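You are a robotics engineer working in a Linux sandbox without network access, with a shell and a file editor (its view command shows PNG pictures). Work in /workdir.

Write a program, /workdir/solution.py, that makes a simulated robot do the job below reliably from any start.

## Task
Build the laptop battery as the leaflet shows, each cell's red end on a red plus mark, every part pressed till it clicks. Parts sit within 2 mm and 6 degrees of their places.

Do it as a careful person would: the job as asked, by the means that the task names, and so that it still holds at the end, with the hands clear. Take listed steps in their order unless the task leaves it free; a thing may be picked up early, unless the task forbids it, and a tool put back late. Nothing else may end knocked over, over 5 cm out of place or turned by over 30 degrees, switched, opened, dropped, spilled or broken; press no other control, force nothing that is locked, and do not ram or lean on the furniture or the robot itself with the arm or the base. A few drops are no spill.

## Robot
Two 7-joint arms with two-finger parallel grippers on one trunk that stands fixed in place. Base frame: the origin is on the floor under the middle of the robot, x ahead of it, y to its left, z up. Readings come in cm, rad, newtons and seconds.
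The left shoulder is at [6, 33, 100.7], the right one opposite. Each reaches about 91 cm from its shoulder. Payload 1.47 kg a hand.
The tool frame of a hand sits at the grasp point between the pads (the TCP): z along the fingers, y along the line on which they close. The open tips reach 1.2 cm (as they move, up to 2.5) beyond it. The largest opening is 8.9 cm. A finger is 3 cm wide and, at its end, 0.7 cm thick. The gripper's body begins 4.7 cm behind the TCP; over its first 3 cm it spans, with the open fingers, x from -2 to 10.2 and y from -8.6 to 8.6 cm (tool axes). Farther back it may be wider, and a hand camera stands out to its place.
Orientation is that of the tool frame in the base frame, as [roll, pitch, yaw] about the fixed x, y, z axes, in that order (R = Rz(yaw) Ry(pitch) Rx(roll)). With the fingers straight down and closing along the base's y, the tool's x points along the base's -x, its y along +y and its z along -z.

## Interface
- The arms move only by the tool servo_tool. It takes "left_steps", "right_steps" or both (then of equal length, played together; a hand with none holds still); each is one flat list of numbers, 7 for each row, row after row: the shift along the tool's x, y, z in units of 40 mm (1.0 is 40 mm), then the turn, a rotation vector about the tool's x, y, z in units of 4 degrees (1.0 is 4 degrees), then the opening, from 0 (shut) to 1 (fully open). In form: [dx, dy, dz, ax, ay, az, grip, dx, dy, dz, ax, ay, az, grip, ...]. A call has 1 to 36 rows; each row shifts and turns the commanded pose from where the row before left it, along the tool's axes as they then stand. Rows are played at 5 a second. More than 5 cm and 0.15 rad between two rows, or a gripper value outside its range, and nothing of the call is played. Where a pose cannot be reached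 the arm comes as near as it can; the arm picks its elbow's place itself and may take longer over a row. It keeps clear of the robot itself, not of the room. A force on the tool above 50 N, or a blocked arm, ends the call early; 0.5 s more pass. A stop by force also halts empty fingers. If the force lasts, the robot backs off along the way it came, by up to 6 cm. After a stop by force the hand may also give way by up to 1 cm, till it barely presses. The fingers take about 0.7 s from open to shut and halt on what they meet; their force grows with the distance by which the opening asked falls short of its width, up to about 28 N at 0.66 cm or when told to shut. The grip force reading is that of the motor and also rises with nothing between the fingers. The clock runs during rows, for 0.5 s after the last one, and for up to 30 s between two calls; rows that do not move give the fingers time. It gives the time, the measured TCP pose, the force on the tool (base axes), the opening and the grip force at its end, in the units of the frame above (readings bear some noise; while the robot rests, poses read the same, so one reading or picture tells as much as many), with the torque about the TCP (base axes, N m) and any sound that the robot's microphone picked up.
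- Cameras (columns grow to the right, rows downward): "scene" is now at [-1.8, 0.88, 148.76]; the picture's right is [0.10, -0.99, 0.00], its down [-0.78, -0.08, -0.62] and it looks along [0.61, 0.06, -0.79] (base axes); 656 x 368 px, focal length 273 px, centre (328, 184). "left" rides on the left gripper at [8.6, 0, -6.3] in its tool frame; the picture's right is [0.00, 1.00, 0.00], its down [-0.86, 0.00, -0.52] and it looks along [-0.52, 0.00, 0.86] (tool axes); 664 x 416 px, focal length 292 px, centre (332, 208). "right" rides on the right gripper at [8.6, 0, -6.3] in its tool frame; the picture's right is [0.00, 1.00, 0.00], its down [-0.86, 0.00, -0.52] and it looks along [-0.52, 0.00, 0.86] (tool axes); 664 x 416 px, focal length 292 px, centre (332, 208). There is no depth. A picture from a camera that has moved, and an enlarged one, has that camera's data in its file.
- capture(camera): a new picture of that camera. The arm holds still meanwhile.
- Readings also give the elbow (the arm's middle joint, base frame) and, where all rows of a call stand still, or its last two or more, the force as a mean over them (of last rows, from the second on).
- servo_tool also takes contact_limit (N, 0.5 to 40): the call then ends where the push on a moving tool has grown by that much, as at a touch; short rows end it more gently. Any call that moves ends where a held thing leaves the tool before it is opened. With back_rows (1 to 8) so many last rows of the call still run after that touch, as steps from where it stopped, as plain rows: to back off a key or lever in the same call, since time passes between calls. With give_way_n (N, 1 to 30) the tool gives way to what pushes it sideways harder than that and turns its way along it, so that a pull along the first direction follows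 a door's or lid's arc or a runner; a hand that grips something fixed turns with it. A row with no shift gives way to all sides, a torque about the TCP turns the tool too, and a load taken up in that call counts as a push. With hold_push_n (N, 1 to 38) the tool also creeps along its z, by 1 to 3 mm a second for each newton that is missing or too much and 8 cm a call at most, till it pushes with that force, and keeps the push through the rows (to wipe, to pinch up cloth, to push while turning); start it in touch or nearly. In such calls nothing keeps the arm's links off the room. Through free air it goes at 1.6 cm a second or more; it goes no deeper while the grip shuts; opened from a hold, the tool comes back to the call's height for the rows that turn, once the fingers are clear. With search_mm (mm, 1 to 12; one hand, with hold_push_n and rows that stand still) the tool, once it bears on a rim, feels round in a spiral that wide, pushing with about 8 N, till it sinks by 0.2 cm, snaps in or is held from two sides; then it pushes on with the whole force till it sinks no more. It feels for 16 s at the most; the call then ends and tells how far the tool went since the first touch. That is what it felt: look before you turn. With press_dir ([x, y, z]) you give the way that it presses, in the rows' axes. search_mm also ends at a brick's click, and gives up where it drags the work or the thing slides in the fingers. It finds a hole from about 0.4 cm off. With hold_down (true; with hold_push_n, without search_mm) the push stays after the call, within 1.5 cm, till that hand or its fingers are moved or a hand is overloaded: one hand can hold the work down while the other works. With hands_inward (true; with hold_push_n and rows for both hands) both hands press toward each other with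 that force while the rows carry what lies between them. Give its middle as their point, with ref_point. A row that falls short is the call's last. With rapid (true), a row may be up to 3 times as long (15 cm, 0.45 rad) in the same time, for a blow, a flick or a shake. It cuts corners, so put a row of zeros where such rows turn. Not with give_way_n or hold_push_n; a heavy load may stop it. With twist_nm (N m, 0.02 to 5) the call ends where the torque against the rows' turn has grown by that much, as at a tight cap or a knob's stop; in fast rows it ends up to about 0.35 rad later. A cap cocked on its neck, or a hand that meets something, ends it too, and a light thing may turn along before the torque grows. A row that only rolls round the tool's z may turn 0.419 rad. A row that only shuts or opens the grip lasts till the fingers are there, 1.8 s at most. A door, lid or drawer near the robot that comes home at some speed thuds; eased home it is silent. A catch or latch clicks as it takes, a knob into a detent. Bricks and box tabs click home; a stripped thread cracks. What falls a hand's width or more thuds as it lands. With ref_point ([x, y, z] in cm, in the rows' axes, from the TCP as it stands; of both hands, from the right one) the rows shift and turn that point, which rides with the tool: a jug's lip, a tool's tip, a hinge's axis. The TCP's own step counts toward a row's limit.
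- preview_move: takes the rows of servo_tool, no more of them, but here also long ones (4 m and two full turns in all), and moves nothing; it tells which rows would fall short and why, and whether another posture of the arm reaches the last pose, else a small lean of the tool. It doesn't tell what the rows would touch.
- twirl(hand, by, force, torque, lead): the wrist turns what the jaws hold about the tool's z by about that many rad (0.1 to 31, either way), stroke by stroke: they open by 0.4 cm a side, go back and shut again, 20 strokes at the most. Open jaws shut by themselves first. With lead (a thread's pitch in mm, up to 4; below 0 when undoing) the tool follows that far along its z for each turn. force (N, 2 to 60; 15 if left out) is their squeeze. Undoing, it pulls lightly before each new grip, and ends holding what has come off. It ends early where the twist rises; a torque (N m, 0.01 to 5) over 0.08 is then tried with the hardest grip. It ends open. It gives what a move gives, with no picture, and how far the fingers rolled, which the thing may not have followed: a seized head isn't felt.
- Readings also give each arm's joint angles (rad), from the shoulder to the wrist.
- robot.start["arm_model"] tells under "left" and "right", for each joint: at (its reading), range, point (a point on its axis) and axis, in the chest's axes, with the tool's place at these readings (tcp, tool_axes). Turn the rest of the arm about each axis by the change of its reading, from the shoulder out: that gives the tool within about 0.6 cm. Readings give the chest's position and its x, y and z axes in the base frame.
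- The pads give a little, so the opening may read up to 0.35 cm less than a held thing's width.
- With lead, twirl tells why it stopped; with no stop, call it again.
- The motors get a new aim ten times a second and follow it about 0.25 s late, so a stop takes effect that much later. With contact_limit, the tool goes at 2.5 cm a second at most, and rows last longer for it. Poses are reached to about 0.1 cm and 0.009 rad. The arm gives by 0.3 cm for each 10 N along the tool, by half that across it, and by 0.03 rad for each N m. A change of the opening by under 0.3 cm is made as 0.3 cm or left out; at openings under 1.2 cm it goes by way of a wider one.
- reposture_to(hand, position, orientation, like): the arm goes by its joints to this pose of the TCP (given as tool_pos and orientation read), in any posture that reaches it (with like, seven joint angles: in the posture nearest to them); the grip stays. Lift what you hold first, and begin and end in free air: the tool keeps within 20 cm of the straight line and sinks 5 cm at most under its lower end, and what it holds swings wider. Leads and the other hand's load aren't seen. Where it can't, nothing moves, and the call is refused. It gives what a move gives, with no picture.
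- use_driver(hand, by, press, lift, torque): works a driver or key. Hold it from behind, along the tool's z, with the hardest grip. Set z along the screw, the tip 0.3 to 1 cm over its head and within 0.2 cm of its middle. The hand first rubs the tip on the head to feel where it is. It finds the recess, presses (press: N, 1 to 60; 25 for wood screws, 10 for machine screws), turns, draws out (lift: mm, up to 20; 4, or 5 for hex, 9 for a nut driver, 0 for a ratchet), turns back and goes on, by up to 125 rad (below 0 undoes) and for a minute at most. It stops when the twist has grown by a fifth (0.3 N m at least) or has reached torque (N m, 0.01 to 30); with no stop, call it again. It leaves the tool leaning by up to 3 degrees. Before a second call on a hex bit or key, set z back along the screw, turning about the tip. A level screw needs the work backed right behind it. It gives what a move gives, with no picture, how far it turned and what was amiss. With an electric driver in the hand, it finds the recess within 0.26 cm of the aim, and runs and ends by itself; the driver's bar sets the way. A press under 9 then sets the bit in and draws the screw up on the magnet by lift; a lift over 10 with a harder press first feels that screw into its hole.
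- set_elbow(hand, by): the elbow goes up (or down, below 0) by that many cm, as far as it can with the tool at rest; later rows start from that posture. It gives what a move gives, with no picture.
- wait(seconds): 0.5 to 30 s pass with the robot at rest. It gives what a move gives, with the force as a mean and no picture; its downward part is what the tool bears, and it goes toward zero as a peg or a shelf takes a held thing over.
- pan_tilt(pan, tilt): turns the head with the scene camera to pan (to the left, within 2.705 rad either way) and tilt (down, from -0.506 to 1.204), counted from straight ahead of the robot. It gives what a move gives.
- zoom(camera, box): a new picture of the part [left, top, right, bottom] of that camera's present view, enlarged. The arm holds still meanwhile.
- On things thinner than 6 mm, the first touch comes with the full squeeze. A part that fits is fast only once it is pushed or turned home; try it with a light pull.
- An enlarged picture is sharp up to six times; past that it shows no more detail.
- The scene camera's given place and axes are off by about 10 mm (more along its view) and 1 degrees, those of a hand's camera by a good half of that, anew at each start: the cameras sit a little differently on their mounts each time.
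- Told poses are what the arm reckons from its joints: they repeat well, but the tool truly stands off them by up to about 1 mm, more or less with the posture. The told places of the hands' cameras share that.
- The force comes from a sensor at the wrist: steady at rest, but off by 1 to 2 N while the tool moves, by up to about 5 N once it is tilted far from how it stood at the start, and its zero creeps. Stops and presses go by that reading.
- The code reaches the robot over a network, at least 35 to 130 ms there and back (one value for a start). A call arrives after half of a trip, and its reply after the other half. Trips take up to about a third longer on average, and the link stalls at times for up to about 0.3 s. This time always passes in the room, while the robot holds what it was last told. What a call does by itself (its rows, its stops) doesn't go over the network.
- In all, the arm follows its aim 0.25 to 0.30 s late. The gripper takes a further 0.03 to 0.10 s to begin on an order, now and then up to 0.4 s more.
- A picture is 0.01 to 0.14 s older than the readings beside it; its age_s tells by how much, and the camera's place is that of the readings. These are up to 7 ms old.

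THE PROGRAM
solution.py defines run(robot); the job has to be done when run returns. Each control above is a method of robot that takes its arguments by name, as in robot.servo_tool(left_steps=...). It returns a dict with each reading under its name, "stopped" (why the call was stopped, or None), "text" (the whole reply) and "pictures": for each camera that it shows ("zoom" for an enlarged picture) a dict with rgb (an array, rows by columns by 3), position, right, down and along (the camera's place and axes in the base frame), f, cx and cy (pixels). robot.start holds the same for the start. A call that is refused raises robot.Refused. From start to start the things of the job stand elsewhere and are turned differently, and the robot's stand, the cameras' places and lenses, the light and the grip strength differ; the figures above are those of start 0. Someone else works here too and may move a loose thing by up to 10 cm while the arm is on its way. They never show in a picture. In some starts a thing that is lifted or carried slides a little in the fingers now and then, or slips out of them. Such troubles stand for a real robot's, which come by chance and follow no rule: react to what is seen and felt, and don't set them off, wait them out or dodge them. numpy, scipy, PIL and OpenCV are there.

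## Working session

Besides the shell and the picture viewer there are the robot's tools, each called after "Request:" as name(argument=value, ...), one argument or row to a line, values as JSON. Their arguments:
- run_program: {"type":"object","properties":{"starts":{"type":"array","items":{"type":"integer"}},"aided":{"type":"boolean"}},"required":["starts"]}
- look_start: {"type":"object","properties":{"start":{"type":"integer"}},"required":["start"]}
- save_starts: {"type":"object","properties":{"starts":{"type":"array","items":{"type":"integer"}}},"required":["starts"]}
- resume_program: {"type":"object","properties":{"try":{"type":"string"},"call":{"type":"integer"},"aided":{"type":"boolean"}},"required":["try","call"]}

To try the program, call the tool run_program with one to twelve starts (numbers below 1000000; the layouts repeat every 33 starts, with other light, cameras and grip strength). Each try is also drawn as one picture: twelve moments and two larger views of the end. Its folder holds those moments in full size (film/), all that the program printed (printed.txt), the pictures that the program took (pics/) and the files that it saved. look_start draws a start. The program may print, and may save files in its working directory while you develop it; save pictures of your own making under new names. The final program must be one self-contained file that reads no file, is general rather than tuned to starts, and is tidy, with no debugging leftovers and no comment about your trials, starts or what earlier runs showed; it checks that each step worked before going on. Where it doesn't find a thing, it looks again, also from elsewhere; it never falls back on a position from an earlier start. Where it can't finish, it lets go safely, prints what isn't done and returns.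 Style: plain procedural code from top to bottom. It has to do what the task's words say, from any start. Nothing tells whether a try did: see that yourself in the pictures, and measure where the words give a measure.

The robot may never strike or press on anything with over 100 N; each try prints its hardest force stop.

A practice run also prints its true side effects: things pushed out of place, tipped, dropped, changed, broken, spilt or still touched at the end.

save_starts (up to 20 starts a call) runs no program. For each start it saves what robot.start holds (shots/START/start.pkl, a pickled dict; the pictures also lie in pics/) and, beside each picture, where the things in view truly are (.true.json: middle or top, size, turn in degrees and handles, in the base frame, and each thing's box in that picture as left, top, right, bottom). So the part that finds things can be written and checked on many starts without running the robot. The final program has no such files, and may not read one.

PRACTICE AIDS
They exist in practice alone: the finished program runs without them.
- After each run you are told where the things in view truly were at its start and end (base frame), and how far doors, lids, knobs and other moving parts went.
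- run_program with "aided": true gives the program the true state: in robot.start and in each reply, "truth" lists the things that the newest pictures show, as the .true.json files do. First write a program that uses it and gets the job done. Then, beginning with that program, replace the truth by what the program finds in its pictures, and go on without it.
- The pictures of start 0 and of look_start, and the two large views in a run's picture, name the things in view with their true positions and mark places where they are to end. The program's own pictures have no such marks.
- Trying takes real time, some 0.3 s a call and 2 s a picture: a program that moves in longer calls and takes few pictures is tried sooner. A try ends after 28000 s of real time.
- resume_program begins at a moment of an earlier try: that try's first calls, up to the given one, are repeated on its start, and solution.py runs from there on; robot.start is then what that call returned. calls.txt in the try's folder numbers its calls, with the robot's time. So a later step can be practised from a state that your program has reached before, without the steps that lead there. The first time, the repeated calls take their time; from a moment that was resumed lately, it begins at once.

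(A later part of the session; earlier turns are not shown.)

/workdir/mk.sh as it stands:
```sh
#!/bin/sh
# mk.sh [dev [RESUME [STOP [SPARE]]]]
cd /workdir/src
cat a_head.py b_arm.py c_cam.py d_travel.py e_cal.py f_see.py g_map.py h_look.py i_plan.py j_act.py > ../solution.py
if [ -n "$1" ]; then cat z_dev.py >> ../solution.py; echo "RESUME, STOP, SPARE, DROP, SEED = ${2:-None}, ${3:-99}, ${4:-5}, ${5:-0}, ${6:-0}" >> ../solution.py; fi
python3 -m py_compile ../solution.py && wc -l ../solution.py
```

Request:
resume_program(
  try="024_start35",
  call=97,
  aided=true,
)

```text
start 35: the program ran to its end; ended at 314 s after 115 calls; force stops 0; side effects: none; picture: runs/028_start35/film.png
truly, at the start (base frame, cm): control board middle [52.0, -1.0, 75.9], turned -90.0 degrees; yellow contact block middle [48.3, -5.0, 75.6], turned -17.0 degrees; battery cell middle [49.2, 13.5, 75.7], turned -178.0 degrees; battery cell middle [67.3, -32.3, 75.7], turned 86.0 degrees; battery cell middle [67.7, 11.5, 75.7], turned 18.0 degrees; battery cell middle [43.3, -14.0, 75.7], turned -142.0 degrees; battery cell middle [49.7, 23.6, 75.7], turned 61.0 degrees; battery cell middle [53.4, -22.5, 75.7], turned 103.0 degrees; battery lid middle [71.7, -3.0, 75.9], turned -90.0 degrees; grey battery foot middle [65.7, 30.4, 75.3], turned 95.0 degrees; grey battery foot middle [50.7, -11.6, 75.3], turned 179.0 degrees; battery work board middle [59.5, -3.0, 74.7], turned -90.0 degrees; battery shell middle [61.5, -3.0, 75.6], turned -90.0 degrees
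truly, at the end (base frame, cm): control board middle [61.6, -1.7, 75.5], turned -90.0 degrees; yellow contact block middle [48.3, -5.0, 75.6], turned -17.0 degrees; battery cell middle [49.2, 13.5, 75.7], turned -178.0 degrees; battery cell middle [67.3, -32.3, 75.7], turned 86.0 degrees; battery cell middle [67.7, 11.5, 75.7], turned 18.0 degrees; battery cell middle [43.3, -14.0, 75.7], turned -142.0 degrees; battery cell middle [49.7, 23.6, 75.7], turned 61.0 degrees; battery cell middle [53.4, -22.5, 75.7], turned 103.0 degrees; battery lid middle [71.7, -3.0, 75.9], turned -90.0 degrees; grey battery foot middle [65.7, 30.4, 75.3], turned 95.0 degrees; grey battery foot middle [50.7, -11.6, 75.3], turned 179.0 degrees
[ 134] == step 0 board call 97
[ 150] examine right board [52.1, -0.9, 75.9] v4 FAILED sh 0.05
[ 175] SURVEY False ce ce li ce bo ce ce ce bl fo fo 
[ 194] examine right board [61.4, -1.7, 75.9] v12 ERR [0.03, -0.14, 0.04] yaw -0 tilt 40/38 sh 0.74
[ 194]  plan right w1.8 gap0.6 lean0 roll0 tip[1.4, 0.36, -0.45]
[ 210]  pick ok sh 0.78 shift [-0.03, -0.06, 0.02] open 1.72 None
[ 225]   feel True over seat [0.06, -0.02, 1.56] [0.0, -0.6, 0.8]
[ 228]  insert SET DOWN
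[ 246] examine left board [51.4, 9.3, 75.1] v17 ERR [0.03, 0.01, -0.07] yaw 0 tilt 0/0 sh 0.60
[ 246]  plan left w1.6 gap0.6 lean0 roll-0 tip[1.4, -0.0, -0.12]
[ 264]  pick ok sh 0.75 shift [-0.0, 0.03, -0.0] open 1.61 None
[ 272]  held v18 [-0.06, -0.05, 0.04] [-0.0, 0.2, -0.1] sh 0.93/0.94 ERR [-0.03, 0.12, -0.11] yaw -0 tilt 1/0 off [-0.03, 0.02, 0.01]
[ 278]   feel True over seat [0.01, -0.02, 0.17] [-0.6, 0.3, 1.1]
[ 281]  insert in
[ 288]   feel True over seat [0.03, 0.03, 0.17] [0.2, 0.0, 0.9]
[ 297]   press clicked [[-3.0, 3.0, 14.0], [-3.0, 2.0, 16.0], [-4.0, 2.0, 17.0]]
[ 310]  check v20 True [0.03, 0.02, 0.1] [1.1, 0.1, -0.1] sh 0.71 ERR [-0.05, 0.12, 0.03] yaw -0 tilt 0/1
Not done: block, cell, cell, cell, cell, cell, cell, lid, foot, foot
real 290 s, cpu 27 {'reposture_to': [24.0, 88.0], 'servo_tool': [70.0, 152.0], 'capture': [7.0, 8.0], 'zoom': [14.0, 17.0]}
```

```bash
cd /workdir; ./mk.sh dev None 99 25 0.5 1
```

```text
1571 ../solution.py
```

Request:
run_program(
  starts=[41,42,43,44,45,46,47,48,49,50,51,52],
  aided=true,
)

```text
start 41: the program ran to its end; ended at 1239 s after 865 calls; force stops 0; side effects: none; picture: runs/029_start41/film.png
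truly, at the start (base frame, cm): control board middle [52.0, -1.0, 75.9], turned -90.0 degrees; yellow contact block middle [42.3, -11.6, 75.4], turned -156.0 degrees; battery cell middle [47.8, 2.2, 75.7], turned 94.0 degrees; battery cell middle [45.4, -21.0, 75.7], turned -176.0 degrees; battery cell middle [68.2, 22.6, 75.7], turned 40.0 degrees; battery cell middle [61.1, -30.4, 75.7], turned -174.0 degrees; battery cell middle [55.5, 25.6, 75.7], turned 31.0 degrees; battery cell middle [48.2, -25.3, 75.7], turned -1.0 degrees; battery lid middle [71.3, -9.7, 75.9], turned 81.0 degrees; grey battery foot middle [73.4, 5.7, 75.3], turned 160.0 degrees; grey battery foot middle [73.1, -30.2, 75.3], turned 105.0 degrees; battery work board middle [59.5, -3.0, 74.7], turned -90.0 degrees; battery shell middle [61.5, -3.0, 75.6], turned -90.0 degrees
truly, at the end (base frame, cm): yellow contact block middle [61.5, -13.5, 75.9], turned -90.0 degrees; battery lid middle [61.5, -3.0, 77.1], turned -90.0 degrees; grey battery foot middle [61.5, -11.6, 77.8], turned 90.0 degrees; grey battery foot middle [61.6, 5.6, 77.8], turned 90.0 degrees
, 6.0], [0.0, 1.0, 5.0], [-0.0, -1.0, 6.0]]
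[ 988]  check v97 True [0.02, -0.03, 0.2] [0.0, -0.3, -0.6] sh 0.72 ERR [-0.07, -0.02, 0.23] yaw 0 tilt 14/0
[ 988] == step 8 lid call 692
[1003] examine right lid [71.3, -9.7, 75.4] v101 ERR [-0.04, 0.02, -0.03] yaw -0 tilt 0/2 sh 0.92
[1003]  plan right w2.0 gap0.6 lean2 roll2 tip[0.0, 0.0, 0.76]
[1019]  pick ok sh 0.83 shift [-0.01, 0.02, 0.01] open 1.98 None
[1036]  held v102 [-0.05, -0.01, 0.01] [0.8, -0.2, 0.1] sh 1.00/1.00 ERR [-0.06, 0.04, -0.01] yaw 0 tilt 2/1 off [-0.07, 0.02, -0.03]
[1042]   feel True over seat [0.01, 0.04, 0.22] [0.0, 0.4, 1.4]
[1044]  insert in
[1052]   feel True over seat [-0.0, 0.05, 0.08] [-0.5, 0.3, 0.9]
[1064]   press clicked [[-4.0, -2.0, 21.0], [-3.0, -2.0, 22.0], [-3.0, -1.0, 21.0]]
[1076]  check v104 True [-0.02, 0.08, 0.04] [0.5, -0.0, -0.0] sh 0.82 ERR [-0.06, 0.02, 0.02] yaw -0 tilt 0/0
[1076] == step 9 foot call 752
[1088] examine right foot [73.1, -30.2, 75.3] v109 ERR [-0.04, 0.03, -0.0] yaw 1 tilt 0/0 sh 0.91
[1088]  plan right w1.6 gap0.6 lean0 roll0 tip[0.0, 0.0, -0.12]
[1106]  pick ok sh 0.91 shift [0.01, 0.02, 0.0] open 1.57 None
[1116]  held v110 [-0.02, -0.08, -0.04] [-0.0, -0.6, -0.1] sh 0.98/0.98 ERR [-0.02, 0.12, -0.11] yaw 0 tilt 1/1 off [-0.08, 0.03, -0.08]
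[1122]   feel True over seat [0.04, 0.05, -0.01] [-0.8, 0.2, 0.8]
[1124]  insert in
[1132]   feel True over seat [0.02, 0.06, 0.08] [-0.7, 0.3, 1.0]
[1142]   press clicked [[-3.0, -2.0, 16.0], [-2.0, -2.0, 16.0], [-3.0, -2.0, 16.0]]
[1154]  check v112 True [-0.03, 0.02, -0.01] [0.6, -0.0, -0.0] sh 0.88 ERR [-0.11, 0.03, 0.02] yaw -0 tilt 0/1
[1154] == step 10 foot call 807
[1170] examine left foot [73.5, 5.7, 75.2] v117 ERR [0.09, -0.0, -0.08] yaw 0 tilt 0/0 sh 0.92
[1170]  plan left w1.6 gap0.6 lean7 roll0 tip[-0.51, 0.0, 0.08]
[1187]  pick ok sh 0.91 shift [0.0, -0.01, 0.0] open 1.57 None
[1195]  held v118 [-0.11, 0.1, 0.06] [-0.0, -0.3, -0.0] sh 0.80/0.90 ERR [0.08, 0.01, -0.04] yaw -0 tilt 0/0 off [0.1, 0.04, 0.04]
[1201]   feel True over seat [0.02, 0.01, 0.08] [-0.4, -0.7, 0.4]
[1203]  insert in
[1211]   feel True over seat [0.05, -0.01, 0.08] [-0.4, -0.6, 0.7]
[1222]   press clicked [[-3.0, 2.0, 16.0], [-1.0, 1.0, 16.0], [-2.0, 1.0, 17.0]]
[1235]  check v120 True [0.02, 0.03, -0.11] [0.4, 0.7, 0.4] sh 0.89 ERR [0.11, -0.02, -0.1] yaw 0 tilt 0/1
The battery is built.
real 1757 s, cpu 109 {'reposture_to': [144.0, 432.0], 'servo_tool': [585.0, 1035.0], 'capture': [37.0, 45.0], 'zoom': [99.0, 114.0]}

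start 42: the program ran to its end; ended at 513 s after 321 calls; force stops 0; side effects: none; picture: runs/029_start42/film.png
truly, at the start (base frame, cm): control board middle [42.0, 14.0, 75.9], turned -90.0 degrees; yellow contact block middle [47.5, -7.1, 75.6], turned -86.0 degrees; battery cell middle [40.5, 23.9, 75.7], turned -167.0 degrees; battery cell middle [58.3, -16.7, 75.7], turned 104.0 degrees; battery cell middle [62.3, 39.8, 75.7], turned -168.0 degrees; battery cell middle [63.0, -8.7, 75.7], turned -28.0 degrees; battery cell middle [38.1, 33.9, 75.7], turned 21.0 degrees; battery cell middle [42.8, -14.6, 75.7], turned -54.0 degrees; battery lid middle [62.0, 9.2, 75.9], turned 88.0 degrees; grey battery foot middle [43.0, 44.8, 75.3], turned 70.0 degrees; grey battery foot middle [37.1, 0.9, 75.3], turned -68.0 degrees; battery shell middle [51.5, 12.0, 75.6], turned -90.0 degrees; battery work board middle [49.5, 12.0, 74.7], turned -90.0 degrees; battery leaflet middle [82.4, 6.4, 87.3], turned -83.0 degrees
truly, at the end (base frame, cm): control board middle [46.9, 13.5, 75.2], turned -89.0 degrees; yellow contact block middle [47.5, -7.1, 75.6], turned -86.0 degrees; battery cell middle [40.5, 23.8, 75.7], turned -167.0 degrees; battery cell middle [58.4, -16.6, 75.7], turned 104.0 degrees; battery cell middle [62.3, 39.7, 75.7], turned -168.0 degrees; battery cell middle [63.1, -8.5, 75.7], turned -28.0 degrees; battery cell middle [38.1, 33.8, 75.7], turned 21.0 degrees; battery cell middle [42.9, -14.5, 75.7], turned -54.0 degrees; battery lid middle [62.0, 9.2, 75.9], turned 88.0 degrees; grey battery foot middle [43.0, 44.8, 75.3], turned 70.0 degrees; grey battery foot middle [37.1, 0.9, 75.3], turned -68.0 degrees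; battery work board middle [49.5, 12.0, 74.7], turned -90.0 degrees; battery shell middle [51.5, 12.0, 75.6], turned -90.0 degrees
ilt 0/3 sh 0.67
[ 121]  plan left w1.6 gap0.6 lean3 roll-3 tip[1.4, 0.0, -0.27]
[ 136]  pick ok sh 0.76 shift [0.02, -0.0, 0.0] open 1.64 None
[ 141]    TESTDROP 0.5 True [0.1, -4.8, 3.6]
[ 141]  insert LOST
[ 165] SURVEY False ce ce fo li ce bo ce ce ce bl fo 
[ 185] examine left board [46.8, 13.4, 75.2] v17 ERR [-0.06, -0.1, -0.02] yaw -0 tilt 0/2 sh 0.63
[ 185]  plan NO PLAN
[ 205] examine left board [46.8, 13.4, 75.2] v21 ERR [-0.06, -0.11, -0.04] yaw -0 tilt 0/1 sh 0.64
[ 205]  plan NO PLAN
[ 227] examine left board [46.8, 13.4, 75.2] v25 ERR [-0.06, -0.12, -0.04] yaw -0 tilt 0/1 sh 0.63
[ 227]  plan NO PLAN
[ 248] examine left board [46.8, 13.4, 75.2] v29 ERR [-0.06, -0.1, -0.04] yaw -0 tilt 0/2 sh 0.63
[ 248]  plan NO PLAN
[ 268] examine left board [46.8, 13.4, 75.2] v33 ERR [-0.06, -0.1, -0.03] yaw -0 tilt 0/2 sh 0.63
[ 268]  plan NO PLAN
[ 288] examine left board [46.8, 13.4, 75.1] v37 ERR [-0.05, -0.11, -0.08] yaw -0 tilt 0/1 sh 0.62
[ 288]  plan NO PLAN
[ 307] examine left board [46.8, 13.4, 75.2] v41 ERR [-0.05, -0.11, -0.03] yaw -0 tilt 0/2 sh 0.63
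[ 307]  plan NO PLAN
[ 328] examine left board [46.8, 13.4, 75.1] v45 ERR [-0.06, -0.12, -0.06] yaw -0 tilt 0/1 sh 0.62
[ 328]  plan NO PLAN
[ 348] examine left board [46.8, 13.4, 75.1] v49 ERR [-0.07, -0.11, -0.06] yaw -0 tilt 0/2 sh 0.63
[ 348]  plan NO PLAN
[ 368] examine left board [46.8, 13.4, 75.1] v53 ERR [-0.06, -0.11, -0.07] yaw -0 tilt 0/1 sh 0.62
[ 368]  plan NO PLAN
[ 388] examine left board [46.9, 13.4, 75.2] v57 ERR [-0.04, -0.11, -0.04] yaw -0 tilt 0/1 sh 0.63
[ 388]  plan NO PLAN
[ 408] examine left board [46.8, 13.4, 75.1] v61 ERR [-0.06, -0.1, -0.06] yaw -0 tilt 0/2 sh 0.64
[ 408]  plan NO PLAN
[ 428] examine left board [46.9, 13.4, 75.1] v65 ERR [-0.05, -0.11, -0.07] yaw -0 tilt 0/1 sh 0.62
[ 428]  plan NO PLAN
[ 448] examine left board [46.8, 13.4, 75.1] v69 ERR [-0.06, -0.12, -0.05] yaw -0 tilt 0/1 sh 0.62
[ 448]  plan NO PLAN
[ 468] examine left board [46.8, 13.4, 75.1] v73 ERR [-0.07, -0.1, -0.05] yaw -0 tilt 0/1 sh 0.63
[ 468]  plan NO PLAN
[ 487] examine left board [46.8, 13.4, 75.2] v77 ERR [-0.07, -0.1, -0.03] yaw -0 tilt 0/2 sh 0.63
[ 487]  plan NO PLAN
[ 507] examine left board [46.8, 13.4, 75.2] v81 ERR [-0.06, -0.11, -0.04] yaw -0 tilt 0/1 sh 0.62
[ 507]  plan NO PLAN
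Not done: board, block, cell, cell, cell, cell, cell, cell, lid, foot, foot
real 744 s, cpu 93 {'reposture_to': [88.0, 321.0], 'servo_tool': [137.0, 200.0], 'capture': [27.0, 28.0], 'zoom': [69.0, 71.0]}

start 43: the program ran to its end; ended at 1995 s after 1383 calls; force stops 0; side effects: none; picture: runs/029_start43/film.png
truly, at the start (base frame, cm): control board middle [52.0, 9.0, 75.9], turned -90.0 degrees; yellow contact block middle [44.4, -4.3, 75.6], turned -89.0 degrees; battery cell middle [54.5, 28.4, 75.7], turned -34.0 degrees; battery cell middle [48.1, 5.9, 75.7], turned -76.0 degrees; battery cell middle [72.9, 23.3, 75.7], turned -127.0 degrees; battery cell middle [66.8, -22.4, 75.7], turned 48.0 degrees; battery cell middle [68.1, 37.2, 75.7], turned -166.0 degrees; battery cell middle [70.7, -14.7, 75.7], turned 38.0 degrees; battery lid middle [72.5, 2.5, 75.9], turned -99.0 degrees; grey battery foot middle [47.7, 28.4, 75.3], turned 174.0 degrees; grey battery foot middle [53.1, -20.2, 75.3], turned 175.0 degrees; battery work board middle [59.5, 7.0, 74.7], turned -90.0 degrees; battery shell middle [61.5, 7.0, 75.6], turned -90.0 degrees
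truly, at the end (base frame, cm): control board middle [61.6, 8.3, 75.5], turned -90.0 degrees; yellow contact block middle [61.6, -3.6, 75.9], turned -91.0 degrees; battery cell middle [63.7, 13.8, 76.0], turned -90.0 degrees; battery cell middle [63.7, 6.9, 76.0], turned -90.0 degrees; battery cell middle [72.9, 23.3, 75.7], turned -127.0 degrees; battery cell middle [67.9, 0.2, 76.9], turned -14.0 degrees; battery cell middle [50.4, -5.0, 75.7], turned 0.0 degrees; battery cell middle [70.7, -14.7, 75.7], turned 38.0 degrees; battery lid middle [73.4, 2.5, 75.9], turned -96.0 degrees; grey battery foot middle [47.7, 28.4, 75.3], turned 174.0 degrees; grey battery foot middle [53.1, -20.2, 75.3], turned 175.0 degrees; battery work board middle [59.5, 7.0, 74.7], turned -90.0 degrees; battery shell middle [61.6, 6.9, 75.6], turned -90.0 degrees

[1787]  held v177 [0.06, -0.05, 0.23] [0.0, 0.5, 0.3] sh 0.69/0.69 ERR [0.0, -0.0, 0.13] yaw 0 tilt 10/1 off [-0.03, 0.08, 0.23]
[1809]   feel True over seat [-0.0, 0.04, 1.05] [0.7, -1.7, -0.5]
[1812]  insert SET DOWN
[1829] examine left cell [47.5, 11.5, 75.6] v181 ERR [0.03, -0.15, -0.08] yaw -0 tilt 9/0 sh 0.85
[1829]  plan left w1.8 gap0.6 lean0 roll0 tip[0.0, -0.0, -0.35]
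[1846]  pick ok sh 0.87 shift [-0.04, -0.01, 0.0] open 1.79 None
[1863]  held v182 [0.3, 0.09, 0.04] [0.0, 0.5, 0.1] sh 0.60/0.62 ERR [-0.01, -0.14, -0.08] yaw 0 tilt 10/1 off [0.09, -0.16, 0.01]
[1867]   feel True over seat [0.02, -0.04, 2.22] [-0.5, -0.9, 0.8]
[1869]  held v183 [0.02, -0.03, 0.2] [0.0, 0.4, -0.3] sh 0.67/0.68 ERR [0.07, -0.16, -0.03] yaw -0 tilt 10/1 off [0.04, -0.13, 0.11]
[1873]   feel True over seat [0.06, -0.02, 2.4] [-0.1, -1.1, 0.8]
[1875]  held v184 [0.08, -0.03, -0.01] [-0.0, 0.0, -0.2] sh 0.67/0.69 ERR [0.08, -0.32, 0.17] yaw -0 tilt 10/0 off [0.01, -0.14, -0.02]
[1879]   feel True over seat [-0.02, -0.0, 2.37] [0.0, -1.2, 0.5]
[1882]  held v185 [-0.04, 0.01, 0.33] [-0.0, 0.4, -0.0] sh 0.67/0.69 ERR [0.11, -0.3, 0.11] yaw -1 tilt 10/0 off [0.02, -0.09, 0.28]
[1904]   feel True over seat [0.05, -0.01, 1.13] [-0.1, -1.4, 0.1]
[1907]  insert SET DOWN
[1919] examine left cell [46.7, 2.2, 75.7] v189 ERR [-0.05, -0.05, -0.04] yaw 0 tilt 9/0 sh 0.80
[1919]  plan left w1.8 gap0.6 lean0 roll0 tip[0.0, -0.0, -0.35]
[1936]  pick ok sh 0.87 shift [-0.03, 0.0, 0.0] open 1.79 None
[1954]  held v190 [0.26, 0.06, -0.01] [0.0, 0.4, 0.1] sh 0.64/0.66 ERR [0.06, -0.1, -0.14] yaw 0 tilt 7/1 off [0.06, -0.18, -0.06]
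[1957]   feel True over seat [0.02, -0.03, 2.1] [0.0, -1.0, 0.5]
[1960]  held v191 [-0.04, -0.0, 0.11] [0.0, -0.3, -0.0] sh 0.69/0.69 ERR [-0.0, -0.1, -0.11] yaw -0 tilt 7/0 off [0.05, -0.11, 0.03]
[1964]   feel True over seat [0.04, -0.02, 2.25] [-0.1, -1.2, 0.5]
[1967]  held v192 [0.07, 0.01, 0.15] [-0.0, -0.2, -0.0] sh 0.68/0.68 ERR [0.01, -0.22, -0.07] yaw -0 tilt 7/0 off [0.06, -0.14, 0.12]
[1970]   feel True over seat [0.03, -0.05, 2.39] [-0.4, -1.5, 0.9]
[1973]  held v193 [0.03, -0.03, 0.04] [-0.0, 0.5, -0.2] sh 0.67/0.67 ERR [0.07, -0.28, 0.12] yaw -0 tilt 7/0 off [0.02, -0.09, 0.02]
[1990]   feel True over seat [0.02, -0.03, 0.87] [-0.4, -1.4, -0.4]
[1993]  insert SET DOWN
Not done: cell, cell, cell, cell, lid, foot, foot
real 2958 s, cpu 174 {'reposture_to': [188.0, 562.0], 'servo_tool': [986.0, 1970.0], 'capture': [47.0, 51.0], 'zoom': [162.0, 173.0]}

start 44: the program ran to its end; ended at 2256 s after 1615 calls; force stops 0; side effects: none; picture: runs/029_start44/film.png
truly, at the start (base frame, cm): control board middle [47.0, -6.0, 75.9], turned -90.0 degrees; yellow contact block middle [58.5, -36.0, 75.6], turned 11.0 degrees; battery cell middle [43.6, 13.6, 75.7], turned 5.0 degrees; battery cell middle [64.0, -34.1, 75.7], turned -87.0 degrees; battery cell middle [70.7, 10.2, 75.7], turned 117.0 degrees; battery cell middle [44.1, -31.9, 75.7], turned -9.0 degrees; battery cell middle [57.0, 25.3, 75.7], turned 13.0 degrees; battery cell middle [58.4, -26.4, 75.7], turned -105.0 degrees; battery lid middle [66.7, -8.0, 75.9], turned -90.0 degrees; grey battery foot middle [45.1, 20.2, 75.3], turned 53.0 degrees; grey battery foot middle [53.2, -35.6, 75.3], turned -70.0 degrees; battery work board middle [54.5, -8.0, 74.7],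 turned -90.0 degrees; battery shell middle [56.5, -8.0, 75.6], turned -90.0 degrees
truly, at the end (base frame, cm): control board middle [56.5, -6.6, 75.5], turned -90.0 degrees; yellow contact block middle [56.5, -18.5, 75.9], turned -91.0 degrees; battery cell middle [58.6, -8.0, 76.1], turned -90.0 degrees; battery cell middle [54.4, -8.0, 76.0], turned -91.0 degrees; battery cell middle [41.4, -18.7, 75.7], turned 90.0 degrees; battery cell middle [58.6, -1.1, 76.0], turned -90.0 degrees; battery cell middle [54.4, -1.1, 76.1], turned -90.0 degrees; battery cell middle [58.6, -14.9, 76.1], turned -90.0 degrees; battery lid middle [64.6, -2.5, 75.9], turned -90.0 degrees; grey battery foot middle [45.1, 20.2, 75.3], turned 53.0 degrees; grey battery foot middle [53.2, -35.6, 75.3], turned -70.0 degrees; battery work board middle [54.5, -8.0, 74.7], turned -90.0 degrees; battery shell middle [56.5, -8.0, 75.6], turned -90.0 degrees
] [0.0, 0.2, 0.6]
[2047]  held v227 [-0.05, -0.0, 0.0] [0.0, -0.1, 0.1] sh 0.59/0.60 ERR [-0.07, 0.06, 0.04] yaw 0 tilt 10/0 off [-0.08, -0.01, -0.04]
[2070]   feel True over seat [0.05, -0.0, 0.76] [-0.2, 0.3, 0.4]
[2072]  insert SET DOWN
[2085] examine left cell [45.4, 11.6, 75.7] v231 ERR [-0.08, 0.17, -0.05] yaw 0 tilt 9/0 sh 0.80
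[2085]  plan left w1.8 gap0.6 lean0 roll0 tip[0.0, 0.0, -0.35]
[2102]  pick ok sh 0.87 shift [-0.05, -0.07, 0.0] open 1.8 None
[2118]  held v232 [-0.01, -0.05, 0.04] [0.0, 0.0, 0.3] sh 0.58/0.59 ERR [-0.02, 0.13, -0.02] yaw 0 tilt 11/0 off [-0.09, -0.04, -0.02]
[2122]   feel True over seat [-0.04, -0.03, 1.75] [-0.2, 0.1, 0.3]
[2125]  held v233 [0.05, -0.01, 0.03] [0.0, -0.2, 0.1] sh 0.57/0.58 ERR [0.02, 0.07, -0.03] yaw 1 tilt 11/0 off [-0.1, -0.07, -0.0]
[2129]   feel True over seat [-0.0, -0.01, 1.78] [0.0, 0.1, 0.4]
[2131]  held v234 [0.01, 0.04, 0.01] [0.0, -0.2, 0.1] sh 0.55/0.56 ERR [-0.03, 0.11, 0.05] yaw 0 tilt 11/0 off [-0.05, -0.06, -0.02]
[2135]   feel True over seat [0.01, -0.02, 1.8] [0.0, 0.1, 0.4]
[2138]  held v235 [0.02, -0.02, 0.02] [0.0, -0.1, 0.0] sh 0.57/0.58 ERR [0.01, 0.09, 0.06] yaw 0 tilt 12/0 off [-0.08, -0.07, -0.01]
[2160]   feel True over seat [0.0, -0.05, 0.81] [-0.4, 0.4, 0.5]
[2163]  insert SET DOWN
[2175] examine left cell [41.4, 10.0, 75.7] v239 ERR [-0.08, 0.16, -0.01] yaw 0 tilt 9/0 sh 0.79
[2175]  plan left w1.8 gap0.6 lean0 roll0 tip[-0.0, -0.0, -0.35]
[2192]  pick ok sh 0.87 shift [-0.05, -0.09, 0.0] open 1.8 None
[2208]  held v240 [0.04, -0.04, 0.04] [0.0, 0.1, 0.2] sh 0.58/0.59 ERR [-0.01, 0.08, -0.02] yaw 0 tilt 10/0 off [-0.08, -0.09, -0.01]
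[2212]   feel True over seat [0.0, 0.01, 1.77] [0.0, 0.0, 0.5]
[2214]  held v241 [-0.01, 0.0, -0.02] [0.0, -0.2, 0.1] sh 0.57/0.57 ERR [0.03, 0.14, 0.02] yaw 1 tilt 10/0 off [-0.07, -0.05, -0.06]
[2218]   feel True over seat [0.03, -0.02, 1.73] [0.1, 0.0, 0.1]
[2221]  held v242 [-0.04, -0.05, 0.04] [0.0, -0.0, 0.2] sh 0.57/0.58 ERR [-0.02, 0.16, -0.02] yaw 0 tilt 10/0 off [-0.11, -0.02, -0.01]
[2224]   feel True over seat [0.01, -0.03, 1.78] [-0.3, 0.1, 0.4]
[2227]  held v243 [0.06, 0.07, -0.02] [0.0, -0.1, 0.1] sh 0.55/0.56 ERR [-0.0, 0.05, 0.02] yaw 0 tilt 10/0 off [-0.04, -0.07, -0.04]
[2249]   feel True over seat [0.02, -0.06, 0.8] [-0.5, 0.4, 0.3]
[2252]  insert SET DOWN
Not done: cell, cell, lid, foot, foot
real 3319 s, cpu 280 {'reposture_to': [245.0, 731.0], 'servo_tool': [1111.0, 2026.0], 'capture': [98.0, 91.0], 'zoom': [161.0, 162.0]}

start 45: the program ran to its end; ended at 1818 s after 1267 calls; force stops 0; side effects: none; picture: runs/029_start45/film.png
truly, at the start (base frame, cm): control board middle [42.0, 4.0, 75.9], turned -90.0 degrees; yellow contact block middle [38.6, -12.1, 75.6], turned -4.0 degrees; battery cell middle [35.9, 22.3, 75.7], turned 17.0 degrees; battery cell middle [36.5, -20.9, 75.7], turned -95.0 degrees; battery cell middle [43.5, 31.0, 75.7], turned -109.0 degrees; battery cell middle [62.2, -23.3, 75.7], turned 112.0 degrees; battery cell middle [41.1, 14.3, 75.7], turned 155.0 degrees; battery cell middle [61.1, -14.5, 75.7], turned -110.0 degrees; battery lid middle [61.7, 2.0, 75.9], turned -90.0 degrees; grey battery foot middle [42.4, 24.6, 75.3], turned 175.0 degrees; grey battery foot middle [47.3, -27.8, 75.3], turned -113.0 degrees; battery shell middle [51.5, 2.0, 75.6], turned -90.0 degrees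; battery work board middle [49.5, 2.0, 74.7], turned -90.0 degrees; battery leaflet middle [80.9, 0.7, 87.3], turned -80.0 degrees
truly, at the end (base frame, cm): control board middle [51.5, 3.5, 75.5], turned -90.0 degrees; yellow contact block middle [51.5, -8.4, 75.9], turned -91.0 degrees; battery cell middle [53.6, 2.1, 76.1], turned -90.0 degrees; battery cell middle [53.6, 9.0, 76.0], turned -90.0 degrees; battery cell middle [49.4, 9.0, 76.0], turned -90.0 degrees; battery cell middle [49.4, 2.1, 76.0], turned -90.0 degrees; battery cell middle [53.6, -4.8, 76.0], turned -90.0 degrees; battery cell middle [52.5, -6.7, 77.5], turned -67.0 degrees; battery lid middle [61.7, 2.0, 75.9], turned -90.0 degrees; grey battery foot middle [42.4, 24.6, 75.3], turned 175.0 degrees; grey battery foot middle [47.3, -27.8, 75.3], turned -113.0 degrees; battery work board middle [49.5, 2.0, 74.7], turned -90.0 degrees; battery shell middle [51.5, 2.1, 75.6], turned -90.0 degrees
eat [0.03, 0.03, 0.49] [0.4, 0.1, -1.9]
[1013]  insert in
[1020]   feel True over seat [0.03, 0.05, 0.55] [-0.3, 0.0, 0.1]
[1026]   press clicked [[0.0, 0.0, 5.0], [-0.0, -0.0, 6.0], [-0.0, -0.0, 6.0]]
[1038]  check v115 True [-0.04, -0.02, 0.02] [0.0, 0.5, -0.2] sh 0.67 ERR [-0.0, -0.09, -0.01] yaw -0 tilt 37/0
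[1038] == step 7 cell call 717
[1048] examine right cell [61.0, -14.5, 75.6] v119 ERR [-0.02, -0.07, -0.08] yaw 0 tilt 9/0 sh 0.80
[1048]  plan right w1.8 gap0.6 lean0 roll0 tip[0.0, -0.0, -0.35]
[1062]  pick ok sh 0.87 shift [-0.02, -0.02, -0.0] open 1.81 None
[1068]    TESTDROP 0.7 True [9.3, 1.6, 4.0]
[1068]  insert LOST
[1087] SURVEY False fo li ce fo 
[1095] examine right cell [53.0, -8.1, 76.6] v125 FAILED sh 0.24
[1118] SURVEY False fo li ce fo 
[1126] examine right cell [53.0, -8.0, 76.6] v130 FAILED sh 0.24
[1176] SURVEY True fo li ce fo 
[1190] examine right cell [51.3, -5.8, 75.9] v143 FAILED sh 0.19
[1210] SURVEY False fo li ce fo 
[1218] examine right cell [53.0, -8.0, 76.6] v148 FAILED sh 0.24
[1266] SURVEY True fo li ce ce fo 
[1272] examine left cell [50.8, 4.6, 76.7] v159 FAILED sh 0.95
[1296] SURVEY False fo li ce ce fo 
[1303] examine left cell [51.2, 7.5, 76.7] v164 FAILED sh 0.94
[1351] SURVEY True li ce fo fo 
[1358] examine right cell [50.8, -3.6, 76.7] v175 FAILED sh 0.36
[1380] SURVEY False fo li ce fo 
[1388] examine right cell [52.9, -8.0, 76.6] v180 FAILED sh 0.25
[1434] SURVEY True fo li ce fo 
[1448] examine right cell [51.3, -5.8, 75.9] v193 FAILED sh 0.21
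[1468] SURVEY False fo li ce fo 
[1476] examine right cell [53.0, -8.1, 76.6] v198 FAILED sh 0.24
[1522] SURVEY True li fo ce fo 
[1536] examine right cell [51.3, -5.8, 75.9] v211 FAILED sh 0.20
[1555] SURVEY False fo li ce fo 
[1563] examine right cell [53.0, -8.1, 76.6] v216 FAILED sh 0.25
[1609] SURVEY True fo li ce fo 
[1623] examine right cell [51.3, -5.8, 75.9] v229 FAILED sh 0.20
[1643] SURVEY False fo li ce fo 
[1650] examine right cell [53.0, -8.0, 76.6] v234 FAILED sh 0.24
[1694] SURVEY True fo li ce fo 
[1708] examine right cell [51.3, -5.8, 75.9] v247 FAILED sh 0.20
[1729] SURVEY False fo li ce fo 
[1737] examine right cell [52.9, -8.0, 76.6] v252 FAILED sh 0.23
[1783] SURVEY True fo li ce fo 
[1797] examine right cell [51.3, -5.8, 75.9] v265 FAILED sh 0.20
[1815] SURVEY False fo li ce fo 
Not done: cell, lid, foot, foot
real 2597 s, cpu 333 {'reposture_to': [322.0, 977.0], 'servo_tool': [661.0, 967.0], 'capture': [183.0, 182.0], 'zoom': [101.0, 104.0]}

start 46: the program ran to its end; ended at 501 s after 321 calls; force stops 0; side effects: none; picture: runs/029_start46/film.png
truly, at the start (base frame, cm): control board middle [57.0, 9.0, 75.9], turned -90.0 degrees; yellow contact block middle [47.6, -6.8, 75.5], turned 151.0 degrees; battery cell middle [49.3, 18.6, 75.7], turned 113.0 degrees; battery cell middle [60.5, -21.6, 75.7], turned -77.0 degrees; battery cell middle [68.6, 29.0, 75.7], turned -63.0 degrees; battery cell middle [79.4, -15.2, 75.7], turned 29.0 degrees; battery cell middle [57.6, 31.1, 75.7], turned -84.0 degrees; battery cell middle [75.1, -22.5, 75.7], turned 124.0 degrees; battery lid middle [76.7, 7.0, 75.9], turned -90.0 degrees; grey battery foot middle [71.5, 21.4, 75.3], turned 151.0 degrees; grey battery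 foot middle [50.4, -12.0, 75.3], turned 79.0 degrees; battery work board middle [64.5, 7.0, 74.7], turned -90.0 degrees; battery shell middle [66.5, 7.0, 75.6], turned -90.0 degrees
truly, at the end (base frame, cm): control board middle [61.7, 8.3, 75.6], turned -90.0 degrees; yellow contact block middle [47.6, -6.8, 75.5], turned 151.0 degrees; battery cell middle [49.3, 18.6, 75.7], turned 113.0 degrees; battery cell middle [60.5, -21.6, 75.7], turned -77.0 degrees; battery cell middle [68.6, 29.0, 75.7], turned -63.0 degrees; battery cell middle [79.4, -15.2, 75.7], turned 29.0 degrees; battery cell middle [57.6, 31.1, 75.7], turned -84.0 degrees; battery cell middle [75.1, -22.5, 75.7], turned 124.0 degrees; battery lid middle [76.7, 7.0, 75.9], turned -90.0 degrees; grey battery foot middle [71.5, 21.4, 75.3], turned 151.0 degrees; grey battery foot middle [50.4, -12.0, 75.3], turned 79.0 degrees
8 ERR [0.01, 0.08, -0.2] yaw 0 tilt 0/0 sh 0.67
[ 122]  plan left w1.6 gap0.6 lean0 roll0 tip[1.4, -0.0, -0.12]
[ 136]  pick ok sh 0.76 shift [0.0, 0.03, 0.0] open 1.59 None
[ 141]    TESTDROP 0.7 True [-0.1, -2.5, 3.7]
[ 141]  insert LOST
[ 162] SURVEY False ce ce li ce ce bo ce ce bl fo fo 
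[ 183] examine left board [62.4, 9.6, 75.4] v17 ERR [0.73, 1.26, -0.24] yaw 0 tilt 90/90 sh 0.57
[ 183]  plan NO PLAN
[ 202] examine left board [62.4, 9.6, 75.4] v21 ERR [0.73, 1.26, -0.19] yaw 0 tilt 90/91 sh 0.55
[ 202]  plan NO PLAN
[ 222] examine left board [62.4, 9.5, 75.4] v25 ERR [0.73, 1.25, -0.2] yaw 0 tilt 90/90 sh 0.60
[ 222]  plan NO PLAN
[ 243] examine left board [62.4, 9.5, 75.4] v29 ERR [0.73, 1.24, -0.19] yaw 0 tilt 90/90 sh 0.56
[ 243]  plan NO PLAN
[ 263] examine left board [62.4, 9.6, 75.4] v33 ERR [0.73, 1.25, -0.18] yaw 0 tilt 90/90 sh 0.56
[ 263]  plan NO PLAN
[ 282] examine left board [62.4, 9.5, 75.4] v37 ERR [0.73, 1.24, -0.2] yaw 0 tilt 90/90 sh 0.59
[ 282]  plan NO PLAN
[ 302] examine left board [62.4, 9.6, 75.4] v41 ERR [0.71, 1.26, -0.21] yaw 0 tilt 90/91 sh 0.58
[ 302]  plan NO PLAN
[ 321] examine left board [62.4, 9.6, 75.4] v45 ERR [0.73, 1.26, -0.21] yaw 0 tilt 90/91 sh 0.58
[ 321]  plan NO PLAN
[ 341] examine left board [62.4, 9.6, 75.4] v49 ERR [0.73, 1.27, -0.18] yaw 0 tilt 90/90 sh 0.59
[ 341]  plan NO PLAN
[ 360] examine left board [62.4, 9.5, 75.4] v53 ERR [0.73, 1.24, -0.21] yaw 0 tilt 90/90 sh 0.58
[ 360]  plan NO PLAN
[ 381] examine left board [62.4, 9.6, 75.4] v57 ERR [0.73, 1.26, -0.22] yaw 0 tilt 90/90 sh 0.58
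[ 381]  plan NO PLAN
[ 400] examine left board [62.4, 9.6, 75.4] v61 ERR [0.72, 1.26, -0.2] yaw 0 tilt 90/90 sh 0.56
[ 400]  plan NO PLAN
[ 418] examine left board [62.4, 9.6, 75.4] v65 ERR [0.73, 1.26, -0.24] yaw 0 tilt 90/90 sh 0.58
[ 418]  plan NO PLAN
[ 438] examine left board [62.4, 9.6, 75.4] v69 ERR [0.72, 1.27, -0.17] yaw 0 tilt 90/91 sh 0.53
[ 438]  plan NO PLAN
[ 457] examine left board [62.4, 9.6, 75.4] v73 ERR [0.72, 1.27, -0.2] yaw 0 tilt 90/90 sh 0.59
[ 457]  plan NO PLAN
[ 476] examine left board [62.4, 9.6, 75.4] v77 ERR [0.71, 1.27, -0.17] yaw 0 tilt 90/91 sh 0.54
[ 476]  plan NO PLAN
[ 495] examine left board [62.4, 9.5, 75.4] v81 ERR [0.73, 1.25, -0.19] yaw 0 tilt 90/91 sh 0.57
[ 495]  plan NO PLAN
Not done: board, block, cell, cell, cell, cell, cell, cell, lid, foot, foot
real 729 s, cpu 94 {'reposture_to': [88.0, 310.0], 'servo_tool': [137.0, 198.0], 'capture': [27.0, 29.0], 'zoom': [69.0, 71.0]}

start 47: the program ran to its end; ended at 1142 s after 783 calls; force stops 0; side effects: none; picture: runs/029_start47/film.png
truly, at the start (base frame, cm): control board middle [42.0, 9.0, 75.9], turned -90.0 degrees; yellow contact block middle [35.2, -13.9, 75.6], turned 106.0 degrees; battery cell middle [65.0, 32.3, 75.7], turned -147.0 degrees; battery cell middle [53.4, -22.1, 75.7], turned 41.0 degrees; battery cell middle [35.0, 16.5, 75.7], turned 9.0 degrees; battery cell middle [64.1, -16.1, 75.7], turned -151.0 degrees; battery cell middle [46.0, 39.7, 75.7], turned -105.0 degrees; battery cell middle [38.6, -18.2, 75.7], turned 13.0 degrees; battery lid middle [61.7, 7.0, 75.9], turned -90.0 degrees; grey battery foot middle [38.1, 26.5, 75.3], turned -166.0 degrees; grey battery foot middle [35.6, -6.4, 75.3], turned 150.0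 degrees; battery shell middle [51.5, 7.0, 75.6], turned -90.0 degrees; battery work board middle [49.5, 7.0, 74.7], turned -90.0 degrees; purple cloth middle [72.5, 61.0, 75.4], its own corners [[60.8, 66.1, 75.2], [63.0, 55.1, 74.1], [77.6, 51.2, 74.1], [81.4, 72.1, 74.1]], 34% lying open; battery leaflet middle [83.0, 10.5, 87.3], turned -84.0 degrees
truly, at the end (base frame, cm): yellow contact block middle [51.6, -3.5, 75.9], turned -90.0 degrees; battery lid middle [51.6, 7.0, 77.1], turned -90.0 degrees; grey battery foot middle [51.6, 15.6, 77.8], turned -90.0 degrees; grey battery foot middle [51.6, -1.6, 77.8], turned 90.0 degrees; battery work board middle [49.5, 7.0, 74.7], turned -90.0 degrees; battery shell middle [51.6, 7.0, 75.6], turned -90.0 degrees
.99 None
[ 891]    TESTDROP 0.93 True [0.1, 0.6, 5.7]
[ 891]  insert LOST
[ 912] SURVEY False fo li fo 
[ 925] examine left lid [52.2, 6.9, 77.1] v97 ERR [0.02, -0.08, -0.02] yaw 0 tilt 8/8 sh 0.81
[ 925]  plan left w2.0 gap0.6 lean8 roll8 tip[0.0, 0.0, 0.76]
[ 938]  pick ok sh 0.92 shift [-0.01, 0.01, 0.02] open 1.99 None
[ 940]  held v98 [0.04, 0.01, -0.01] [-1.3, -0.4, 0.1] sh 0.99/1.00 ERR [-0.02, -0.14, -0.04] yaw 0 tilt 0/1 off [-0.01, -0.1, -0.12]
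[ 946]   feel True over seat [0.0, 0.03, 0.57] [-1.9, -0.1, -0.4]
[ 949]   EASE to -0.04  [[0.0, 0.0, 0.0], [1.0, -0.0, 1.0], [0.0, -0.0, 2.0]]
[ 952]  insert in
[ 959]   feel True over seat [0.07, 0.01, 0.13] [-1.9, -0.5, 0.7]
[ 970]   press clicked [[-3.0, 2.0, 19.0], [-4.0, 2.0, 21.0], [-4.0, 3.0, 22.0]]
[ 984]  check v100 True [0.02, 0.06, 0.04] [1.0, -0.1, -0.0] sh 0.86 ERR [-0.1, -0.11, 0.01] yaw -0 tilt 0/1
[ 984] == step 9 foot call 674
[ 999] examine left foot [38.1, 26.4, 75.3] v105 ERR [-0.03, -0.09, -0.04] yaw -0 tilt 0/0 sh 0.93
[ 999]  plan left w1.6 gap0.6 lean0 roll0 tip[0.0, -0.0, -0.12]
[1016]  pick ok sh 0.91 shift [0.01, 0.03, 0.0] open 1.57 None
[1024]  held v106 [-0.05, 0.08, 0.08] [-0.0, -0.6, -0.1] sh 0.98/0.98 ERR [-0.02, -0.14, -0.1] yaw -0 tilt 2/1 off [-0.08, -0.01, 0.03]
[1030]   feel True over seat [0.05, -0.01, 0.04] [-2.1, -0.4, 0.7]
[1032]  insert in
[1040]   feel True over seat [0.01, -0.07, 0.09] [-1.8, -0.8, 0.5]
[1048]   press clicked [[-3.0, 1.0, 16.0], [-4.0, 2.0, 18.0], [-4.0, 2.0, 19.0]]
[1061]  check v108 True [0.04, 0.03, -0.05] [0.5, -0.1, 0.2] sh 0.87 ERR [-0.12, -0.13, -0.03] yaw 0 tilt 0/1
[1061] == step 10 foot call 728
[1078] examine right foot [35.7, -6.4, 75.3] v113 ERR [0.07, -0.02, 0.01] yaw -1 tilt 0/0 sh 0.91
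[1078]  plan right w1.6 gap0.6 lean0 roll0 tip[0.0, 0.0, -0.12]
[1095]  pick ok sh 0.89 shift [0.0, -0.01, 0.0] open 1.57 None
[1101]  held v114 [0.0, 0.02, -0.03] [-0.0, -0.6, -0.1] sh 0.95/0.95 ERR [0.09, -0.06, -0.02] yaw -0 tilt 0/1 off [0.02, -0.05, -0.03]
[1107]   feel True over seat [0.01, -0.02, 0.02] [0.2, -0.2, 0.7]
[1110]  insert in
[1117]   feel True over seat [0.02, 0.04, 0.08] [0.1, -0.2, 1.3]
[1126]   press clicked [[-3.0, -2.0, 15.0], [-3.0, -2.0, 17.0], [-3.0, -3.0, 17.0]]
[1138]  check v116 True [-0.03, 0.06, -0.01] [0.3, -0.1, -0.4] sh 0.87 ERR [0.02, -0.03, 0.0] yaw -0 tilt 0/0
The battery is built.
real 1601 s, cpu 97 {'reposture_to': [143.0, 442.0], 'servo_tool': [508.0, 903.0], 'capture': [37.0, 38.0], 'zoom': [95.0, 95.0]}

start 48: the program ran to its end; ended at 757 s after 487 calls; force stops 0; side effects: none; picture: runs/029_start48/film.png
truly, at the start (base frame, cm): control board middle [42.0, -6.0, 75.9], turned -90.0 degrees; yellow contact block middle [65.3, -32.0, 75.6], turned 26.0 degrees; battery cell middle [35.9, 8.5, 75.7], turned -99.0 degrees; battery cell middle [35.5, -9.8, 75.7], turned -66.0 degrees; battery cell middle [46.6, 21.2, 75.7], turned 109.0 degrees; battery cell middle [37.4, -23.4, 75.7], turned 139.0 degrees; battery cell middle [58.4, 14.0, 75.7], turned 85.0 degrees; battery cell middle [43.3, -37.2, 75.7], turned -116.0 degrees; battery lid middle [61.7, -8.0, 75.9], turned -90.0 degrees; grey battery foot middle [56.7, 23.4, 75.3], turned 51.0 degrees; grey battery foot middle [62.3, -22.4, 75.3], turned -95.0 degrees; battery shell middle [51.5, -8.0, 75.6], turned -90.0 degrees; battery work board middle [49.5, -8.0, 74.7], turned -90.0 degrees; battery leaflet middle [77.7, -1.8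, 87.3], turned -90.0 degrees
truly, at the end (base frame, cm): control board middle [39.7, 8.5, 75.6], turned -90.0 degrees; yellow contact block middle [65.3, -32.0, 75.6], turned 26.0 degrees; battery cell middle [35.8, 8.5, 75.7], turned -99.0 degrees; battery cell middle [35.4, -9.8, 75.7], turned -66.0 degrees; battery cell middle [46.4, 21.6, 75.7], turned 108.0 degrees; battery cell middle [37.5, -23.3, 75.7], turned 139.0 degrees; battery cell middle [58.3, 14.0, 75.7], turned 85.0 degrees; battery cell middle [43.2, -37.1, 75.7], turned -116.0 degrees; battery lid middle [61.7, -8.0, 75.9], turned -90.0 degrees; grey battery foot middle [56.7, 23.4, 75.3], turned 51.0 degrees; grey battery foot middle [62.3, -22.4, 75.3], turned -95.0 degrees; battery shell middle [44.1, 6.8, 76.2], turned -91.0 degrees; battery work board middle [49.5, -8.0, 74.7], turned -90.0 degrees; purple cloth middle [72.5, 46.1, 75.4], its own corners [[60.7, 51.1, 75.2], [63.0, 40.2, 74.1], [77.6, 36.2, 74.1], [81.4, 57.1, 74.1]], 34% lying open
ce fo 
[ 111] == step 0 board call 75
[ 131] examine right board [42.1, -6.0, 75.9] v8 ERR [0.08, -0.05, -0.04] yaw -0 tilt 0/1 sh 0.68
[ 131]  plan right w1.6 gap0.6 lean1 roll-1 tip[1.4, -0.0, -0.12]
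[ 149]  pick ok sh 0.78 shift [-0.02, 0.04, -0.0] open 1.59 None
[ 155]    TESTDROP 0.7 True [-0.4, -2.8, 3.7]
[ 155]  insert LOST
[ 177] SURVEY False bl ce ce li ce fo bo ce ce ce fo 
[ 196] examine right board [47.4, -6.3, 75.8] v17 ERR [0.05, -0.03, 0.06] yaw -0 tilt 63/62 sh 0.72
[ 196]  plan NO PLAN
[ 216] examine right board [47.4, -6.4, 75.7] v21 ERR [0.03, -0.06, 0.02] yaw 0 tilt 63/61 sh 0.72
[ 216]  plan NO PLAN
[ 237] examine right board [47.4, -6.3, 75.7] v25 ERR [0.03, -0.05, 0.04] yaw 0 tilt 63/61 sh 0.68
[ 237]  plan NO PLAN
[ 258] examine right board [47.4, -6.3, 75.8] v29 ERR [0.03, -0.04, 0.07] yaw -0 tilt 63/58 sh 0.64
[ 258]  plan right w1.5 gap0.6 lean14 roll14 tip[0.7, 0.06, 0.04]
[ 279]  pick ok sh 0.64 shift [0.07, -0.06, -0.35] open 1.17 None
[ 290]   feel True over seat [-0.04, 0.02, 2.45] [-0.9, 0.2, 0.5]
[ 293]  insert SET DOWN
[ 311] examine left board [40.5, 8.5, 77.2] v34 FAILED sh 0.41
[ 337] SURVEY False ce ce ce fo fo li bl fo fo fo ce ce ce 
[ 389] SURVEY True ce li ce bl fo fo fo ce ce ce ce fo 
[ 411] SURVEY False ce ce ce fo fo li bl fo fo fo ce ce ce 
[ 460] SURVEY True ce li ce bl fo fo fo ce ce ce ce fo 
[ 481] SURVEY False ce ce ce fo fo li bl fo fo fo ce ce ce 
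[ 531] SURVEY True ce li ce bl fo fo ce ce ce ce fo 
[ 553] SURVEY False ce ce ce fo fo li bl fo fo fo ce ce ce 
[ 601] SURVEY True ce li ce bl fo fo fo ce ce ce ce fo 
[ 623] SURVEY False ce ce ce fo fo fo li bl fo fo ce ce ce 
[ 673] SURVEY True ce li ce bl fo fo fo bo ce ce ce ce 
[ 688] examine left board [39.7, 8.6, 75.4] v108 ERR [-0.04, 0.11, -0.16] yaw -0 tilt 90/89 sh 0.56
[ 688]  plan left w0.8 gap0.6 lean0 roll0 tip[-0.0, -0.13, -0.0]
[ 702]  pick FAILED sh 0.80 shift [0.02, 0.15, 0.0] open 2.07 None
[ 718] examine left board [39.7, 8.6, 75.5] v113 ERR [-0.02, 0.11, -0.09] yaw 0 tilt 90/91 sh 0.59
[ 718]  plan left w0.8 gap0.3 lean20 roll-20 tip[-0.7, 0.07, -0.0]
[ 734]  pick FAILED sh 0.58 shift [0.05, 0.04, 0.0] open 1.44 None
[ 750] examine left board [39.7, 8.6, 75.5] v118 ERR [-0.0, 0.1, -0.11] yaw 0 tilt 90/91 sh 0.57
[ 750]  plan NO PLAN
Not done: board, block, cell, cell, cell, cell, cell, cell, lid, foot, foot
real 1119 s, cpu 177 {'reposture_to': [147.0, 463.0], 'servo_tool': [207.0, 297.0], 'capture': [88.0, 96.0], 'zoom': [45.0, 57.0]}

start 49: the program ran to its end; ended at 486 s after 320 calls; force stops 0; side effects: none; picture: runs/029_start49/film.png
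truly, at the start (base frame, cm): control board middle [57.0, 4.0, 75.9], turned -90.0 degrees; yellow contact block middle [63.4, -26.0, 75.6], turned 136.0 degrees; battery cell middle [74.4, 34.7, 75.7], turned 165.0 degrees; battery cell middle [79.1, -20.5, 75.7], turned 36.0 degrees; battery cell middle [54.0, 22.9, 75.7], turned -32.0 degrees; battery cell middle [72.1, -26.8, 75.7], turned 26.0 degrees; battery cell middle [64.1, 22.6, 75.7], turned 38.0 degrees; battery cell middle [50.5, -0.4, 75.7], turned -53.0 degrees; battery lid middle [76.7, 2.0, 75.9], turned -90.0 degrees; grey battery foot middle [55.0, 14.5, 75.3], turned -7.0 degrees; grey battery foot middle [77.8, -26.8, 75.3], turned 86.0 degrees; battery work board middle [64.5, 2.0, 74.7], turned -90.0 degrees; battery shell middle [66.5, 2.0, 75.6], turned -90.0 degrees
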